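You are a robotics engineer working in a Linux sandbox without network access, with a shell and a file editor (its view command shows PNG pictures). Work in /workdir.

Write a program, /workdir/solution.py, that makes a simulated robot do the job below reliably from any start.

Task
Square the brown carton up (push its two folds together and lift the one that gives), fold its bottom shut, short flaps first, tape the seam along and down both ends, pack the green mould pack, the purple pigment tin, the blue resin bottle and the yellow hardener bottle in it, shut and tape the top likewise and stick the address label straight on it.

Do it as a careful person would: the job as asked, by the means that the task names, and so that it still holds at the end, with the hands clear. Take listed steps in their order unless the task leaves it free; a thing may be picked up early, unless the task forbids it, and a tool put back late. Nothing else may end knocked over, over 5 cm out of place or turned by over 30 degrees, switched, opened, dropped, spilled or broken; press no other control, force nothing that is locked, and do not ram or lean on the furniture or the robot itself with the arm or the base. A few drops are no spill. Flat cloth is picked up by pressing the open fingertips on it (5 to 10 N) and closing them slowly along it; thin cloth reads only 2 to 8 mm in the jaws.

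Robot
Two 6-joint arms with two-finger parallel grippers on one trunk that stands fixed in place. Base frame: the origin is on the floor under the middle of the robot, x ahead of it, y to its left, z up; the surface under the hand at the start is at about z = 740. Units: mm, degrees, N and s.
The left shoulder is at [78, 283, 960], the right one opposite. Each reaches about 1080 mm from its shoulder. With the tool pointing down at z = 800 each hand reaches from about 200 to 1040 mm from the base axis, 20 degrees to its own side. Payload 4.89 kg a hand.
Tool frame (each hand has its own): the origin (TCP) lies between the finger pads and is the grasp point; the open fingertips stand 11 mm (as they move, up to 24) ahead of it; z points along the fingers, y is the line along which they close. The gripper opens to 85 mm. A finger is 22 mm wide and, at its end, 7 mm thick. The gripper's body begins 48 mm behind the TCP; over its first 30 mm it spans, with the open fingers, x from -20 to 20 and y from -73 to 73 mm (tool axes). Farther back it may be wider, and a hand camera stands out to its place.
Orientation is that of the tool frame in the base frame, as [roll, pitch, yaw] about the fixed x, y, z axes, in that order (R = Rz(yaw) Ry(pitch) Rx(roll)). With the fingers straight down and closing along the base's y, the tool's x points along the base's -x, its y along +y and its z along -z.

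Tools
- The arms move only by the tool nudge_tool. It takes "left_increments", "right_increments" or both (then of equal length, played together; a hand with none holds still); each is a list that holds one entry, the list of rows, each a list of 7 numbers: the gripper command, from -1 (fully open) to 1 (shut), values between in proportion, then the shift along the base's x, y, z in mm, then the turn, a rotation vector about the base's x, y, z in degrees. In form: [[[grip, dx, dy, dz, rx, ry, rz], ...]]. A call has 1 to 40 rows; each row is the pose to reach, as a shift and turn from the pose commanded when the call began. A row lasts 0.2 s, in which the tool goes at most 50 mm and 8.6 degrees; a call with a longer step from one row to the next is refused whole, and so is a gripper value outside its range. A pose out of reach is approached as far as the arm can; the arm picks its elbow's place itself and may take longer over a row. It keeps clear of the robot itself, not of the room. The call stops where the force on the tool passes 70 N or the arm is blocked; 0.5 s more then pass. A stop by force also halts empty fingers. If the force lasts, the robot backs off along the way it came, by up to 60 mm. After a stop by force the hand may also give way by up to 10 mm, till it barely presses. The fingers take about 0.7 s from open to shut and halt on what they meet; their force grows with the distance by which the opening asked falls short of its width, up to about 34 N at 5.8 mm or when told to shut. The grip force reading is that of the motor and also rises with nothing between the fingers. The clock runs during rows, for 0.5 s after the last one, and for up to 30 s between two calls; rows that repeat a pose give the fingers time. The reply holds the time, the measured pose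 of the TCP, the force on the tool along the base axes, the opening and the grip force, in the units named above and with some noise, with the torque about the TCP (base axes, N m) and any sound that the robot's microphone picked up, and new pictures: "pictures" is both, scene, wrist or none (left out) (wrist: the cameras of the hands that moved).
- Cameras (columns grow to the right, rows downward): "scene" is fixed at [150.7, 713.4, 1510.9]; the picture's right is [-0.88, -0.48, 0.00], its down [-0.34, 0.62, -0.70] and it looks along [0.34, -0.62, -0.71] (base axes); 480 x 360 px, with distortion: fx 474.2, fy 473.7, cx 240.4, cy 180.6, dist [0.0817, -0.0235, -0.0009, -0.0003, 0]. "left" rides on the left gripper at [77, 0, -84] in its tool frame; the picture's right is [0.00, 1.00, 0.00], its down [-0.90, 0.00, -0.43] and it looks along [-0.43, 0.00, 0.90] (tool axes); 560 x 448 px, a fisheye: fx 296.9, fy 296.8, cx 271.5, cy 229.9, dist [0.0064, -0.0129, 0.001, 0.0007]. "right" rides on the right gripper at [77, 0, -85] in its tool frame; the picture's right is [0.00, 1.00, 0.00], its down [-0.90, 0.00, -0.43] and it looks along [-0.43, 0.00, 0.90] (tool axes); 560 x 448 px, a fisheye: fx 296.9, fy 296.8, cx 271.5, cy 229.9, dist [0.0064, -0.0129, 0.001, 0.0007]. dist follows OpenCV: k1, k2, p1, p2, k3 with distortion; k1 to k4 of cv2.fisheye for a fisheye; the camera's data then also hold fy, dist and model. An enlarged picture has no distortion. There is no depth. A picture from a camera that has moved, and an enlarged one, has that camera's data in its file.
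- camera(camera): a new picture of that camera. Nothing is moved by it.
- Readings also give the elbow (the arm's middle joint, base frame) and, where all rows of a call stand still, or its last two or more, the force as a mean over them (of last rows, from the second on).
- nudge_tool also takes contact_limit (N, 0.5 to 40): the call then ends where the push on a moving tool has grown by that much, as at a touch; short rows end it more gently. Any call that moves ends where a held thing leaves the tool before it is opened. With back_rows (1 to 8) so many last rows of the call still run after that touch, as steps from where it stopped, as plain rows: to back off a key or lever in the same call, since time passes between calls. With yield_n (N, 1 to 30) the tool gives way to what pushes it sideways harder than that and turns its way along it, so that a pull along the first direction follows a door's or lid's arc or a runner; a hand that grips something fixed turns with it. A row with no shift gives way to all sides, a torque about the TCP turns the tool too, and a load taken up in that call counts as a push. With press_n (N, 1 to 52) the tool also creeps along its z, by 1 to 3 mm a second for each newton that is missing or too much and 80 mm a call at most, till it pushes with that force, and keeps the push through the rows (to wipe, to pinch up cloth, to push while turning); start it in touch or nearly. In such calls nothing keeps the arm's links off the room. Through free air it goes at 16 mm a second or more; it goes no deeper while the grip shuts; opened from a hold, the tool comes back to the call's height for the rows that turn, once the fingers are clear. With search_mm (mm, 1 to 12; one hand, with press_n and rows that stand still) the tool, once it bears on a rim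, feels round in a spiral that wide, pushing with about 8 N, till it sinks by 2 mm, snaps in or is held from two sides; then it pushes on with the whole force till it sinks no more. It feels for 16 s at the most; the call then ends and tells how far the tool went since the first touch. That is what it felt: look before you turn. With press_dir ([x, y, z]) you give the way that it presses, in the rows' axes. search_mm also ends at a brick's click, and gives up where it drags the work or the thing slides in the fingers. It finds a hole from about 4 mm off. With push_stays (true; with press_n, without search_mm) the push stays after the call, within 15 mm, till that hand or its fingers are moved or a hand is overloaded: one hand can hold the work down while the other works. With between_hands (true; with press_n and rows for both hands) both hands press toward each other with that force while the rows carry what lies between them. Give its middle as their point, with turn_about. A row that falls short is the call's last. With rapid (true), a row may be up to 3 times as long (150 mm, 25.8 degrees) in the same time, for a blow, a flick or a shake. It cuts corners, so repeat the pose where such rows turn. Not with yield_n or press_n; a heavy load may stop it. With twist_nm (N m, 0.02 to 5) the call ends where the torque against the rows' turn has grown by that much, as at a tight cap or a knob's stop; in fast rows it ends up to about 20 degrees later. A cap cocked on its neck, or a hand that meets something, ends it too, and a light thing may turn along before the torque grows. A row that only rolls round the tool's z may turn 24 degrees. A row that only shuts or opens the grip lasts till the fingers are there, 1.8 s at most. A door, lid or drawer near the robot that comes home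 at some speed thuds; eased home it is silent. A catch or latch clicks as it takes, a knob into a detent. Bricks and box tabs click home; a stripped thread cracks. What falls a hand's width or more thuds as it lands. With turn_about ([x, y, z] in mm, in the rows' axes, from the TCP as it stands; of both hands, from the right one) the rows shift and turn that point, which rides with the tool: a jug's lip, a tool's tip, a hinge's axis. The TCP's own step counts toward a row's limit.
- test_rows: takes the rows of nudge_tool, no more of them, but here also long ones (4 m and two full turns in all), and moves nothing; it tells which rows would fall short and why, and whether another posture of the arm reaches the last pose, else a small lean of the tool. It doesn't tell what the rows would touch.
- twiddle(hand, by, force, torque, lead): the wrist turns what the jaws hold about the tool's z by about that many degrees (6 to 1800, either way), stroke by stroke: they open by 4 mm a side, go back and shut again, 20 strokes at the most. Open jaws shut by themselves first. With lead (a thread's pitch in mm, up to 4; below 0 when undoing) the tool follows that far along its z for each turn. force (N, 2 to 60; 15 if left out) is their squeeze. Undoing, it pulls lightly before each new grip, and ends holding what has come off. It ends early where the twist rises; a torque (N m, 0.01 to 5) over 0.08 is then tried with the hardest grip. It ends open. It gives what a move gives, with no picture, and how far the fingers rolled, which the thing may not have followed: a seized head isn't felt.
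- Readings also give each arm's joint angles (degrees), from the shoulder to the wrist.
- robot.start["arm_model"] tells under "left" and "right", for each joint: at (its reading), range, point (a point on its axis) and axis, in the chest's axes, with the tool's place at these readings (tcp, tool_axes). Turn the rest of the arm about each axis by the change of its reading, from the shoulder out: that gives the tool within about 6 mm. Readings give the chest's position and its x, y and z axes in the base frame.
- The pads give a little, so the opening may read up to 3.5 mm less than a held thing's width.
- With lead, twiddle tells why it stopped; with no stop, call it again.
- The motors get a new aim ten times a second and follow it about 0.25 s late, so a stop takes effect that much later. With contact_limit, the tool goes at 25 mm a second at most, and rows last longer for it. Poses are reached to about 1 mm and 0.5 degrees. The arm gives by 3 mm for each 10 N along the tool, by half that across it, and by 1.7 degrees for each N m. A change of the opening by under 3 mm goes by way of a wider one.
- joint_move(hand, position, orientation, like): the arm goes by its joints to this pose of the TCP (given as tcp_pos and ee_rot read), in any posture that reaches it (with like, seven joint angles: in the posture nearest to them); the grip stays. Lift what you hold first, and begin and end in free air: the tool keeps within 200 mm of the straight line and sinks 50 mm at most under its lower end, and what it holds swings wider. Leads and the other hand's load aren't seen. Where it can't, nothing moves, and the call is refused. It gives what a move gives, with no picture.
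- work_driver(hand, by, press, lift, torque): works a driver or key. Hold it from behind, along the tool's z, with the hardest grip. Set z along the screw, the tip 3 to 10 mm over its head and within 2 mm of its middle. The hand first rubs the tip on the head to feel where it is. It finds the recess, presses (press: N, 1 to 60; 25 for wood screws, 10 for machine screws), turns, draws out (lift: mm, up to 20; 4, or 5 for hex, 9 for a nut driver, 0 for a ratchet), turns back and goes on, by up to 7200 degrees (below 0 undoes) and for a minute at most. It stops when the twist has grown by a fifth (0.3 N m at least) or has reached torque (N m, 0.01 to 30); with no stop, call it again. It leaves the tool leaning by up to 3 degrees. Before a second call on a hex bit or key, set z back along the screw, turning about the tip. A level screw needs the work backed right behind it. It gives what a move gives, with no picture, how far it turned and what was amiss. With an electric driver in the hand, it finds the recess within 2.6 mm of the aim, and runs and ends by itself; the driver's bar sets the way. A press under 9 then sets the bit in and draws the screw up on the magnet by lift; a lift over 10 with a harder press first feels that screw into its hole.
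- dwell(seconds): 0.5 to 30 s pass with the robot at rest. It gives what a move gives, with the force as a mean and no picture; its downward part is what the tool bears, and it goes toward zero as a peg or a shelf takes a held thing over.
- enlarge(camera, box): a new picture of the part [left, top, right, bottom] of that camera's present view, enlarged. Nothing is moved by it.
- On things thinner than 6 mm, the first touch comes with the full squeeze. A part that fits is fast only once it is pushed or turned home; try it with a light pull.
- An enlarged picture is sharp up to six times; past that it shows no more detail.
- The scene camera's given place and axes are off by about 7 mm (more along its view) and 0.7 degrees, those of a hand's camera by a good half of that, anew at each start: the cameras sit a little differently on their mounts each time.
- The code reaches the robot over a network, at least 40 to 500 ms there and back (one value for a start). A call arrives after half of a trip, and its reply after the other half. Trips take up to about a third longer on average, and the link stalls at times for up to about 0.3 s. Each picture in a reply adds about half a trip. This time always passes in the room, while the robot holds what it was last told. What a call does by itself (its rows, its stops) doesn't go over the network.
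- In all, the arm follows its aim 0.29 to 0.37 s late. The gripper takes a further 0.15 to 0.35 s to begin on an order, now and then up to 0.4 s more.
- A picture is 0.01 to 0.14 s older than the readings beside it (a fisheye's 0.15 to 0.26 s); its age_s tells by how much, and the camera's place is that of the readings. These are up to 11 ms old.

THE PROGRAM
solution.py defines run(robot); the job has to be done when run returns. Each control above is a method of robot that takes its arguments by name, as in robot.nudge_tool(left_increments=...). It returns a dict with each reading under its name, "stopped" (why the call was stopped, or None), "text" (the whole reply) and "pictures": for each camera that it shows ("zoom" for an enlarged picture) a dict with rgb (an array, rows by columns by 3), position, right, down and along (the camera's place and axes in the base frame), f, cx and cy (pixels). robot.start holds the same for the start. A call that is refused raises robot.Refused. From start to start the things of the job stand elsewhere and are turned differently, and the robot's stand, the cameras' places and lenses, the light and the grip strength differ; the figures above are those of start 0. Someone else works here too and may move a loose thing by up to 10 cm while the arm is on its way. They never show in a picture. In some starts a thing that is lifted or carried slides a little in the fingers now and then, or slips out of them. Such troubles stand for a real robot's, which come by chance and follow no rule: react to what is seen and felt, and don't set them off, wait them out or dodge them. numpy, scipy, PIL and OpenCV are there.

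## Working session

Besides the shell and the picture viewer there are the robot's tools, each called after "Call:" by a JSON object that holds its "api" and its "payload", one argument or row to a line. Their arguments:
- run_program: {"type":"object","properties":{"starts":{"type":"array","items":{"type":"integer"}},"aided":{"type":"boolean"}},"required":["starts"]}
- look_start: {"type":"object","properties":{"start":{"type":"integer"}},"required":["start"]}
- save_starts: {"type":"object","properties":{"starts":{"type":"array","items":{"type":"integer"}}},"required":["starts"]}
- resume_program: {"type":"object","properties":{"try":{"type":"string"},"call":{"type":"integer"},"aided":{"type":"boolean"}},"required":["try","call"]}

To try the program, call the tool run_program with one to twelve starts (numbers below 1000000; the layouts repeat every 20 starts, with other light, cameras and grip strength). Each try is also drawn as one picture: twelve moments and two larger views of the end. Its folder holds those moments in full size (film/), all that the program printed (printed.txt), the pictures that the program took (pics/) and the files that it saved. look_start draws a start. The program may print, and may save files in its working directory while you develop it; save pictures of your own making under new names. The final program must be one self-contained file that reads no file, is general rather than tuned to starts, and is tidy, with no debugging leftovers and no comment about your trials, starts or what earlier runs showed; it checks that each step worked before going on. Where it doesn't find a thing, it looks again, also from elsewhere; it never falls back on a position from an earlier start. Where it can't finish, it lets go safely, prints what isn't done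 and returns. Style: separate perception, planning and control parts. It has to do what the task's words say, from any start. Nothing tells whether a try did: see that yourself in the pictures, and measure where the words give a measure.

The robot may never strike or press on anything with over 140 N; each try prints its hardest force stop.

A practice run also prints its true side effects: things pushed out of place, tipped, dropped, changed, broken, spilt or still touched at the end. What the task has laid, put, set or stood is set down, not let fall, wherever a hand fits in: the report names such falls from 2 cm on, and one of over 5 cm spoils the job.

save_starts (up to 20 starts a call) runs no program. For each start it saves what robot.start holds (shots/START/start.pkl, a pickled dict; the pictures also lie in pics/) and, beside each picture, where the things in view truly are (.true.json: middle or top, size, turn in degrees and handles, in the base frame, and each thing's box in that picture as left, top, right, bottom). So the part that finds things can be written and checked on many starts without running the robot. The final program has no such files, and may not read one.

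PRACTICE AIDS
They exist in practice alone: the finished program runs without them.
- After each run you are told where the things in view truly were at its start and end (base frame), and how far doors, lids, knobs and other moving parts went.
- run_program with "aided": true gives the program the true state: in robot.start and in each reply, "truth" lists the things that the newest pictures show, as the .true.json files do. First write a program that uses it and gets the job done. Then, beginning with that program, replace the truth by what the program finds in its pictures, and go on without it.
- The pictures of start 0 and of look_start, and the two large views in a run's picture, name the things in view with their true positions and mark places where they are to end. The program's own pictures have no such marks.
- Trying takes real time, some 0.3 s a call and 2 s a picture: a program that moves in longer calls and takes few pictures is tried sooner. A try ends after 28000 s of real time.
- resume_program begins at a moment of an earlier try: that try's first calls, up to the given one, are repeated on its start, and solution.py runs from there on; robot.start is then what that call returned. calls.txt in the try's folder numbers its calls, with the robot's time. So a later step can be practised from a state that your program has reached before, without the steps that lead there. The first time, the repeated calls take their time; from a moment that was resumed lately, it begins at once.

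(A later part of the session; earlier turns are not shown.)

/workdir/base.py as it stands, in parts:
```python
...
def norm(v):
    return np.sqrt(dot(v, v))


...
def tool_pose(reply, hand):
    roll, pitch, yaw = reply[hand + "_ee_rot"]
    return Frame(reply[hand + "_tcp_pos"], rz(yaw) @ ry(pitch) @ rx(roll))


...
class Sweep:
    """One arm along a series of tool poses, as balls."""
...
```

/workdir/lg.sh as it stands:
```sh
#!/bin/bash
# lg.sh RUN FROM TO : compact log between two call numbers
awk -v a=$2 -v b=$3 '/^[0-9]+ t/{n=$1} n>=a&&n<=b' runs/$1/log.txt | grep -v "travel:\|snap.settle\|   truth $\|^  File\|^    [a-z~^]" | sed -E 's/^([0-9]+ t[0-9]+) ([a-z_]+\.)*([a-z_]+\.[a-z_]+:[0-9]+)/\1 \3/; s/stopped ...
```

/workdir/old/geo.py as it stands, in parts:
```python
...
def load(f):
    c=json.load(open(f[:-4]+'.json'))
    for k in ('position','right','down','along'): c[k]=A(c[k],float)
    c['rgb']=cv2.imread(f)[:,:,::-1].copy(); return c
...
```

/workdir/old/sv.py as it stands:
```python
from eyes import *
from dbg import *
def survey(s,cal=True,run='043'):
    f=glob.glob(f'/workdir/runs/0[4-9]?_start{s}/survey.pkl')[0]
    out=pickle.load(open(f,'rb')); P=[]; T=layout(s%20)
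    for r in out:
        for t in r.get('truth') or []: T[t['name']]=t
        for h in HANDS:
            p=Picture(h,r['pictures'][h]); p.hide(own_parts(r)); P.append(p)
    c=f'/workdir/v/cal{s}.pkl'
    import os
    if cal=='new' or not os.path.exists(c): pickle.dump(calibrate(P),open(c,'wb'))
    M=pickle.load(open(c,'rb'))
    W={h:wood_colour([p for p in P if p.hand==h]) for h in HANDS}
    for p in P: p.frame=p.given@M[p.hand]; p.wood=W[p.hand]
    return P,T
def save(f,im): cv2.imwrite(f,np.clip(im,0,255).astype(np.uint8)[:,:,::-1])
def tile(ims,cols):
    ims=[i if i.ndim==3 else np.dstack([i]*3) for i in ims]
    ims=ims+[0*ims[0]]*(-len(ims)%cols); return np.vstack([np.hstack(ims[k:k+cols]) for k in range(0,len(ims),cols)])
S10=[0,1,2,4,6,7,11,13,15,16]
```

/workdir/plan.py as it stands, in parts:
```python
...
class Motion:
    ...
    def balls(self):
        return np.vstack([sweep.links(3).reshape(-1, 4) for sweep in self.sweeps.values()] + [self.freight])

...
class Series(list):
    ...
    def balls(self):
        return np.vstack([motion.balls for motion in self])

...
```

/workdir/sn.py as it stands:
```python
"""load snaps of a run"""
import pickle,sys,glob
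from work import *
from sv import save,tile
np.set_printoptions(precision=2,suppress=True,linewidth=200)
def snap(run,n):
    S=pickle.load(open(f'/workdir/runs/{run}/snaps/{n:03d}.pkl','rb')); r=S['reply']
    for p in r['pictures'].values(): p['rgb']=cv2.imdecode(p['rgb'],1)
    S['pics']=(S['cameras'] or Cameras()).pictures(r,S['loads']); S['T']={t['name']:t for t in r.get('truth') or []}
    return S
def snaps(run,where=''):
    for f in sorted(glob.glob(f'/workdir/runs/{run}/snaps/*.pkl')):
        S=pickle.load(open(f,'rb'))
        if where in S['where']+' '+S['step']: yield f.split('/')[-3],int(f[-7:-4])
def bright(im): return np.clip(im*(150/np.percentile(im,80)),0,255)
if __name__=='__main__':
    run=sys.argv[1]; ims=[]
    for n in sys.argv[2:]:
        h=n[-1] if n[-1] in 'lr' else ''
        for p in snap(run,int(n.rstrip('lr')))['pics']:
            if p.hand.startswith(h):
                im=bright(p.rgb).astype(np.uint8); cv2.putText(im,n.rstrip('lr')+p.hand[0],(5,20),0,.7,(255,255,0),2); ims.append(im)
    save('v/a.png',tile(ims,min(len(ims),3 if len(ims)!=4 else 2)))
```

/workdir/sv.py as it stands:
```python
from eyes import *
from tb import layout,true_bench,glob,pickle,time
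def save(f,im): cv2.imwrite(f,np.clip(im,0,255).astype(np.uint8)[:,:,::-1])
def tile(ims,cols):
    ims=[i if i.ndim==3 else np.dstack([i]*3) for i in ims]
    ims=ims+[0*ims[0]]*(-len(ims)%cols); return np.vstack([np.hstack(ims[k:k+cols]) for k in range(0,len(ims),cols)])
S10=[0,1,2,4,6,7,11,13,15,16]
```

```bash
cd /workdir && tail -2 v/f2.txt | cut -c1-400; cat > t2.py <<'E'
from sn import *
names=list(np.repeat(['col','sh','upper','elbow','fore','w1','w2','w3'],LINK_BALLS))+['body']*2+['cam']*3+['fing']*18
best={}
for f in sorted(glob.glob('runs/04[56]_start*/snaps/*.pkl')):
    r=pickle.load(open(f,'rb'))['reply']; P={h:tool_pose(r,h) for h in HANDS}
    a,b=[Sweep(h,[P[h]],22).balls[0] for h in HANDS]; d=norm(a[:,None,:3]-b[None,:,:3])-a[:,None,3]-b[None,:,3]
    for i,j in np.argwhere(d<80):
        k=tuple(sorted((names[i],names[j])))
        if d[i,j]<best.get(k,(99,))[0]: best[k]=(round(d[i,j]),f[5:])
for k,v in sorted(best.items(),key=lambda x:x[1]): print(*k,*v)
E
python3 t2.py; grep -l "other arm" runs/*/*.txt | head
```

```text
11 565,30,0 565,30,0 sim 796 calls 370 pics 91 cpu 58 gr28 pu45 bl26 | ca28 | ca29 ca45 | ca21 ca45 | gu13 ca38 | ca45 ca40 | ca45 | gr15 | pu45 | bl20 | ye27 | ca21 ca45 | gu29 ca38 | la23 |
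13 540,105,-30 565,155,-30 sim 392 calls 181 pics 41 cpu 115 gr35 pu20 bl23 ye45 | ca20 ca19 | ca18 ca24 | ca26 ca45 | gu14 ca24 FAILED tape its bottom: there is no free way for the hands ['tape:676', 'taped:271', 'look_from:194', 'travel:115', 'plan_trip:134']
w2 w3 20 045_start16/snaps/240.pkl
cam cam 20 046_start1/snaps/210.pkl
fing fing 29 045_start16/snaps/079.pkl
upper w2 41 046_start0/snaps/185.pkl
elbow w2 45 046_start0/snaps/185.pkl
body cam 47 046_start1/snaps/210.pkl
cam w3 52 046_start1/snaps/210.pkl
elbow w3 53 046_start0/snaps/185.pkl
upper w3 56 046_start0/snaps/185.pkl
cam sh 58 046_start1/snaps/237.pkl
cam upper 61 046_start0/snaps/185.pkl
sh w2 64 046_start1/snaps/237.pkl
w2 w2 67 045_start16/snaps/242.pkl
sh w3 68 046_start1/snaps/237.pkl
body body 69 046_start1/snaps/210.pkl
body w3 79 046_start1/snaps/210.pkl
cam fing 79 046_start3/snaps/197.pkl
w3 w3 80 046_start1/snaps/210.pkl
body sh 80 046_start1/snaps/237.pkl
runs/046_start0/log.txt
```

```bash
cd /workdir && for s in 2 3; do grep -E "=====|OVERRULED|find_tape|stuck|inside|anywhere|STOP.*held|find_grip|HEARD" runs/046_start$s/log.txt | grep -v "^ *truth" | cut -c1-175 | sed -E 's/^([0-9]+ t[0-9]+) ([a-z_<>]+\.)*([a-z_]+:[0-9]+).*(HEARD|STOP)/\1 \3 \4/'; done; grep -c OVERRULED runs/046_start*/log.txt; ./lg.sh 046_start3 352 379 150
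```

```text
===== 0 find the things after call 0
===== 1 square the carton up after call 43
===== 2 stand it bottom up after call 57
===== 3 fold its bottom shut after call 91
===== 4 tape its bottom after call 111
   find_grip [-55.4 -19.9  -5.2] -36.0
131 t376 roll:147 HEARD rip 
132 t378 roll:147 HEARD rip 
133 t380 roll:147 HEARD rip 
135 t384 roll:147 HEARD rip 
137 t389 roll:147 HEARD rip 
138 t392 roll:147 HEARD rip 
139 t394 roll:147 HEARD rip 
140 t396 shift:640 STOP stopped in row 2 (left hand): the held thing left the tool; the comman  
144 t403 roll:147 HEARD rip 
146 t408 roll:147 HEARD rip 
147 t411 roll:147 HEARD rip 
148 t414 roll:147 HEARD rip 
149 t417 roll:147 HEARD rip 
150 t421 roll:147 HEARD rip 
151 t424 roll:147 HEARD rip 
156 t434 roll:646 HEARD rip 
157 t436 roll:147 HEARD rip 
160 t442 roll:147 HEARD rip 
164 t451 roll:161 HEARD snap 
   find_grip [-56.4 -18.6  -5.3] -35.2
   find_tape [np.float64(1.0), np.float64(1.0), np.float64(1.0)]
===== 5 turn it over after call 176
===== 6 open its top wide after call 197
===== 7 pack the green mould pack after call 206
215 t567 aim.look_inside.snap.settle:179 r[512  34 978]e[-0.4 -0.2  1.9] F[ 0.2 -0.1 -0.8] o54.1   
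   inside [] HELD green[ 1.6 -0.3  0.8] t0
222 t582 stow.look_inside.snap.settle:179 r[508  34 976]e[-4.9 -0.9 -0.2] F[ 0.  -0.1  0.4] o65.2   
   inside [] green[  2.  -37.3 -29.5] t0
===== 8 pack the purple pigment tin after call 222
231 t601 aim.look_inside.snap.settle:179 r[492  54 981]e[-1.1  0.5  4.9] F[ 0.1  0.  -0.3] o39.8   
   inside [] green[  2.  -37.3 -29.5] t0 HELD purple[3.1 0.4 3.2] t21
238 t616 stow.look_inside.snap.settle:179 r[492  57 975]e[ 0.2  2.8 -1.1] F[ 0.2 -0.1  0.1] o51.1   
   inside [] green[  2.  -37.3 -29.5] t0 purple[-58.   15.7 -30.5] t0
===== 9 pack the blue resin bottle after call 238
247 t635 aim.look_inside.snap.settle:179 r[ 510   73 1001]e[3.2 0.6 2.4] F[ 0.2 -0.2 -0.8] o37.1   
   !! OVERRULED
   inside [] green[  2.  -37.3 -29.5] t0 purple[-58.   15.8 -30.5] t0 HELD blue[-0.9  0.1  0.7] t1
254 t650 stow.look_inside.snap.settle:179 r[ 506   72 1000]e[-0.9 -0.5  2.1] F[ 0.1 -0.  -0.2] o48.4   
   inside [] green[  2.  -37.3 -29.5] t0 purple[-58.   15.7 -30.5] t0 blue[ -8.   44.7 -10.5] t0
===== 10 pack the yellow hardener bottle after call 254
263 t671 aim.look_inside.snap.settle:179 r[524  58 994]e[ 2.1  1.2 -0.9] F[ 0.  -0.  -0.3] o30.4   
   inside [] green[  2.  -37.3 -29.5] t0 purple[-58.   15.7 -30.5] t0 blue[ -8.   44.7 -10.5] t0 HELD yellow[ 2.1  0.2 -0.2] t0
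270 t686 stow.look_inside.snap.settle:179 r[522  57 993]e[ 0.6  1.6 -1.7] F[ 0.1  0.  -0.2] o41.4   
   inside [] green[  2.  -37.3 -29.5] t0 purple[-58.   15.8 -30.5] t0 blue[ -8.   44.7 -10.5] t0 yellow[ 15.   13.7 -15.5] t0
===== 11 fold its top shut after call 270
===== 12 tape its top after call 290
   find_grip [-57.5 -20.5  -5.3] -33.4
307 t798 roll:147 HEARD rip 
309 t802 roll:147 HEARD rip 
310 t804 roll:147 HEARD rip 
313 t810 roll:147 HEARD rip 
315 t814 roll:147 HEARD rip 
316 t817 roll:147 HEARD rip 
317 t820 roll:147 HEARD rip 
318 t821 shift:640 STOP stopped in row 2 (left hand): the held thing left the tool; the comman  
321 t828 roll:147 HEARD rip 
323 t832 roll:147 HEARD rip 
324 t835 roll:147 HEARD rip 
325 t838 roll:147 HEARD rip 
326 t842 roll:147 HEARD rip 
327 t845 roll:147 HEARD rip 
328 t848 roll:147 HEARD rip 
335 t862 roll:646 HEARD rip 
336 t864 roll:147 HEARD rip 
339 t869 roll:147 HEARD rip 
341 t874 roll:161 HEARD snap, rip 
344 t882 travel:328 HEARD snap 
   find_grip [-58.3 -18.5  -5.8] -34.2
   find_tape [np.float64(1.0), np.float64(1.0), np.float64(1.0)]
===== 13 stick the label on after call 353
   find_stuck_label [-0.3 -0.5  0. ] -0.3
===== 0 find the things after call 0
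===== 1 square the carton up after call 28
===== 2 stand it bottom up after call 54
===== 3 fold its bottom shut after call 84
101 t309 fold:585 STOP stopped in row 5 (right hand): the held thing left the tool; the comma  
===== 4 tape its bottom after call 105
   find_grip [-54.3 -20.   -5.1] -34.0
120 t353 hold_down:634 STOP stopped in row 1 (left hand): the held thing left the tool; the comman  
125 t363 roll:147 HEARD rip 
126 t365 roll:147 HEARD rip 
128 t369 roll:638 HEARD rip 
129 t371 roll:147 HEARD rip 
131 t376 roll:147 HEARD rip 
132 t379 roll:147 HEARD rip 
133 t382 roll:147 HEARD rip 
134 t383 shift:640 STOP stopped in row 2 (left hand): the held thing left the tool; the comman  
137 t390 roll:147 HEARD rip 
139 t394 roll:147 HEARD rip 
140 t398 roll:147 HEARD rip 
141 t401 roll:147 HEARD rip 
142 t404 roll:147 HEARD rip 
143 t407 roll:147 HEARD rip 
144 t410 roll:147 HEARD rip 
149 t423 roll:646 HEARD rip 
150 t425 roll:147 HEARD rip 
158 t438 roll:147 HEARD rip 
162 t448 roll:161 HEARD snap 
   find_grip [-55.6 -18.6  -4.9] -32.8
   find_tape [np.float64(1.0), np.float64(1.0), np.float64(1.0)]
===== 5 turn it over after call 174
===== 6 open its top wide after call 195
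===== 7 pack the green mould pack after call 204
213 t566 aim.look_inside.snap.settle:179 r[514  18 974]e[-0.9  2.1 -1.8] F[ 0.1  0.1 -0.9] o54.1   
   inside [] HELD green[ 0.7 -0.3  4.1] t1
220 t580 stow.look_inside.snap.settle:179 r[515  15 976]e[-0.8 -1.1  0.1] F[-0.   0.1  0.2] o65.6   
   inside [] green[  1.4 -37.4 -29.5] t0
===== 8 pack the purple pigment tin after call 220
229 t601 aim.look_inside.snap.settle:179 r[496  39 975]e[ 2.   3.9 -1.2] F[ 0.3  0.1 -0.3] o39.6   
   inside [] green[  1.4 -37.4 -29.5] t0 HELD purple[1.8 0.6 0.7] t21
236 t616 stow.look_inside.snap.settle:179 r[493  35 975]e[-0.5 -0.2 -1.5] F[-0.1  0.1 -0. ] o50.8   
   inside [] green[  1.4 -37.4 -29.5] t0 purple[-56.9  14.7 -30.5] t1
===== 9 pack the blue resin bottle after call 236
245 t634 aim.look_inside.snap.settle:179 r[508  53 997]e[ 0.3 -0.5 -1.4] F[ 0.1 -0.2 -0.6] o37.2   
   !! OVERRULED
   inside [] green[  1.4 -37.4 -29.5] t0 purple[-56.9  14.7 -30.5] t1 HELD blue[-0.6  0.1 -0. ] t0
252 t649 stow.look_inside.snap.settle:179 r[504  52 996]e[-3.2 -1.2 -2.7] F[-0.1  0.2  0. ] o48.1   
   inside [] green[  1.4 -37.4 -29.5] t0 purple[-56.9  14.7 -30.5] t1 blue[ -8.8  45.  -10.5] t0
===== 10 pack the yellow hardener bottle after call 252
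261 t669 aim.look_inside.snap.settle:179 r[529  35 996]e[ 4.1 -1.3  1. ] F[-0.3 -0.1 -0.5] o30.6   
   inside [] green[  1.4 -37.4 -29.5] t0 purple[-56.9  14.7 -30.5] t1 blue[ -8.8  45.  -10.5] t0 HELD yellow[-0.9  0.4 -0.5] t0
268 t685 stow.look_inside.snap.settle:179 r[522  37 997]e[-1.4  1.1  2.2] F[ 0.  -0.1 -0.1] o41.1   
   inside [] green[  1.4 -37.4 -29.5] t0 purple[-56.9  14.7 -30.5] t1 blue[ -8.8  45.  -10.5] t0 yellow[ 14.   10.2 -15.5] t0
===== 11 fold its top shut after call 268
===== 12 tape its top after call 288
   find_grip [-51.8 -19.2  -5.1] -36.4
306 t798 roll:147 HEARD rip 
307 t800 roll:147 HEARD rip 
309 t804 roll:147 HEARD rip 
312 t810 roll:147 HEARD rip 
313 t813 roll:147 HEARD rip 
314 t816 roll:147 HEARD rip 
315 t819 roll:147 HEARD rip 
316 t820 shift:640 STOP stopped in row 2 (left hand): the held thing left the tool; the comman  
319 t827 roll:147 HEARD rip 
321 t832 roll:147 HEARD rip 
322 t835 roll:147 HEARD rip 
323 t838 roll:147 HEARD rip 
324 t841 roll:147 HEARD rip 
325 t844 roll:147 HEARD rip 
326 t848 roll:147 HEARD rip 
332 t861 roll:646 HEARD rip 
333 t863 roll:147 HEARD rip 
334 t865 roll:147 HEARD rip 
336 t868 roll:147 HEARD rip 
338 t873 roll:161 HEARD snap, rip 
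341 t881 travel:328 HEARD snap 
   find_grip [-53.3 -18.5  -4.6] -34.6
   find_tape [np.float64(1.0), np.float64(1.0), np.float64(1.0)]
===== 13 stick the label on after call 350
   find_stuck_label [-0.  -0.2  0. ] -0.7
runs/046_start0/log.txt:3
runs/046_start1/log.txt:5
runs/046_start2/log.txt:1
runs/046_start3/log.txt:1
 truth C[513. 98. 792.] y2 t90 batofl=90 bawa=91 frtofl=90 ritofl=94
 find label got-true [-1.7 0.5] 0.0 | known-true [-1.7 0.7] -0.3 | got-known [0. -0.2] 0.4 0.1s
 approached label margin 42
353 t907 label:686 r[556 -199 832]e[-0.9 0.5 -1.5] F[-0.4 -0.2 1. ] o29.7 
354 t909 label:687 r[595 -197 830]e[-1.4 0. -2.5] F[-0.3 0.4 0. ] o29.7 
355 t911 label.grip:688 r[595 -196 831]e[-1.6 0.5 -2.2] F[-1. -0.1 0.1] o0.3 
356 t915 label:691 r[533 -201 838]e[0.8 0.4 -0.9] F[0.8 -0.5 0.4] o0.3 
357 t917 label:692 r[522 -202 962]e[0.6 -0.2 -0.7] F[-0.7 0.5 -0.2] o0.3 
 ** moved address label [655.0, -194.0, 815.0] -> [574.0, -199.0, 919.0] yaw -86.0 -86.0 tilt 44
 truth C[513. 98. 792.] y2 t90 batofl=90 bawa=91 frtofl=90 letofl=93 ritofl=94 riwa=89
 ** moved address label [574.0, -199.0, 919.0] -> [530.0, 0.0, 937.0] yaw -86.0 -88.0 tilt 41
 truth C[513. 98. 792.] y2 t90 babofl=90 batofl=90 bawa=91 frtofl=90 lebofl=90 letofl=93 lewa=89 ritofl=94 riwa=89
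361 t926 label:697 l[576 100 1020]e[-0.8 -0.9 -1.2] F[-0.7 -0.9 0.2] o20.3 r[462 -2 872]e[-1.1 1. -0.4] F[-1.2 0.1 1. ] o0.3 
362 t928 label:698 l[535 1 880]e[-2.4 1.4 0.5] F[-0.1 0.5 0.3] o20.3 
363 t930 label.touch:699 l[536 0 871] F[-0.1 1.1 1.9] o20.3 STOP 5l force on the
364 t932 release.grip:89 r[462 -2 872]e[-1. 0.9 -0.5] F[0.2 0.2 0.4] o15.9 
365 t936 label:701 r[414 -4 935]e[-2.3 1.4 -1.3] F[-0.2 0.6 0.3] o15.9 
366 t937 label.shift:702 l[537 2 902]e[0.6 1.5 0.8] F[-0.3 0.8 0.1] o20.3 
368 t942 label:705 l[489 -2 880]e[1.4 -0.2 0.7] F[0. 0.2 0.9] o20.3 
369 t944 label.touch:706 l[489 -2 871] F[0.6 0.3 0.5] o20.3 STOP 6l force on the
370 t945 label.shift:707 l[489 -2 897]e[0. 0. 0.9] F[0.8 -0.4 -0.6] o20.6 
371 t946 label:705 l[519 -3 880]e[-1.2 -1.8 0.8] F[0.6 0. -0.2] o20.6 
372 t948 label.touch:706 l[519 -1 871] F[-0.1 0.8 -0.3] o20.6 STOP 5l force on the
373 t949 label.shift:707 l[520 -1 895]e[1. 0.5 -0.3] F[0. -0.1 -0.3] o20.6 
374 t950 label:705 l[553 1 880]e[0.1 0.5 1.1] F[-0.4 0.4 0.5] o20.6 
375 t952 label.touch:706 l[554 1 871] F[0.1 0. 0.4] o20.6 STOP 6l force on the
376 t953 label.shift:707 l[553 1 894]e[-1.3 -0.1 -1.4] F[0.3 0.2 -0.4] o20.6 
377 t954 label.shift:708 l[554 0 944]e[0.2 -0.7 -1.2] F[0.7 -0.1 -0.9] o20.6 
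 ** moved green mould pack [518.0, -6.0, 764.0] -> [513.0, -6.0, 765.0] yaw -88.0 -89.0 tilt 0
 ** moved purple pigment tin [458.0, 43.0, 763.0] -> [454.0, 44.0, 763.0] yaw -61.0 -62.0 tilt 0
 ** moved yellow hardener bottle [529.0, 41.0, 778.0] -> [525.0, 40.0, 778.0] yaw -111.0 -112.0 tilt 0
 ** moved address label [530.0, 0.0, 937.0] -> [517.0, -2.0, 845.0] yaw -88.0 -89.0 tilt 0
 truth C[509. 97. 792.] y1 t90 babofl=90 batofl=90 bawa=91 frbofl=90 frtofl=90 letofl=93 lewa=89 ritofl=94 riwa=89
 find_stuck_label [-0. -0.2 0. ] -0.7
```

```bash
cd /workdir && ./lg.sh 046_start3 330 350 150; ls runs/046_start3/snaps | tail -12 | tr '\n' ' '; python3 sn.py 046_start3 342 348 350 379
```

```text
330 t856 lay_strip.hold_down:645 l[576 38 866]e[1.2 2.8 1. ] F[-1.7 1. 6.5] o44.9 
331 t857 press.shift:78 l[576 38 866]e[1.3 2.7 2.5] F[-2.7 1.2 9.5] o44.9 
332 t861 lay_strip.roll:646 r[250 22 954]e[-2.2 0.9 2.5] F[-0.1 -0.1 -5.4] o21.8 HEARD rip 
333 t863 bear.roll:147 r[259 23 959]e[-3.4 0.6 3.2] F[-4.9 0.4 -3.5] o21.8 HEARD rip 
334 t865 bear.roll:147 r[259 22 950]e[-3.8 0. 3.2] F[-5.5 -0.1 -2.7] o21.8 HEARD rip 
335 t867 bear.roll:147 r[260 22 941]e[-2.8 0.2 3. ] F[-5.4 -0.3 -2.7] o21.8 
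336 t868 bear.roll:147 r[259 23 932]e[-2.5 0.5 2.6] F[-5.4 -0.3 -2.5] o21.8 HEARD rip 
337 t870 bear.roll:147 r[258 23 924]e[-3.1 0.6 3.5] F[-2.9 -0. -3.4] o21.8 
338 t873 cut.roll:161 r[279 23 940]e[-3.4 -0.1 2.2] F[-3.1 0.6 -3.8] o21.8 HEARD snap, rip 
339 t876 tape.lay_strip:670 r[250 21 1020]e[-1.5 0.2 2. ] F[-0.3 0.2 -3.7] o21.8 
340 t878 lay_strip.shift:650 l[575 38 927]e[0.5 2.3 -6.2] F[-0.5 -0.4 -0.2] o44.1 
 ** moved red tape gun [717.0, 43.0, 989.0] -> [505.0, 266.0, 928.0] yaw -175.0 3.0 tilt 21
 truth C[513. 98. 792.] y2 t90 batofl=90 frbofl=90 frtofl=90 lebofl=90 letofl=93 lewa=89 ritofl=94 riwa=89
 find_grip [-53.3 -18.5 -4.6] -34.6
343 t884 tape.return_gun:672 r[478 248 862]e[-2.3 1.5 2.5] F[-0.7 -0.1 -4.6] o21.8 
344 t888 tape.return_gun:672 r[454 245 773]e[-0.6 -0.1 3.9] F[0.3 0.2 -1.8] o21.8 
345 t890 release.grip:89 r[454 245 773]e[-0.6 -0. 4.2] F[-0.1 -0. -0.5] o59.8 
346 t892 return_gun.shift:620 r[454 244 902]e[-1.4 -0.2 3.4] F[-0.7 0.9 0.1] o59.8 
 truth C[513. 98. 792.] y2 t90 batofl=90 bawa=91 frtofl=90 lebofl=90 letofl=93 lewa=89 ritofl=94 riwa=89
 ** moved red tape gun [505.0, 266.0, 928.0] -> [502.0, 264.0, 769.0] yaw 3.0 4.0 tilt 0
 truth C[513. 98. 792.] y2 t90 batofl=90 bawa=91 frbofl=90 frtofl=90 letofl=93 lewa=89 ritofl=94 riwa=89
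 place_carton [514.8 32. 794.5] yaw 2.2 score 0.35 upper [90. 90. 90. 90.]
 find carton got-true [-0.5 0.7] 0.2 | known-true [-0.5 0.4] 1.3 | got-known [0. 0.2] -1.1 0.6s
 find_tape [np.float64(1.0), np.float64(1.0), np.float64(1.0)]
===== 13 stick the label on after call 350
290.pkl 292.pkl 296.pkl 298.pkl 342.pkl 348.pkl 350.pkl 352.pkl 358.pkl 360.pkl 379.pkl 380.pkl 
```

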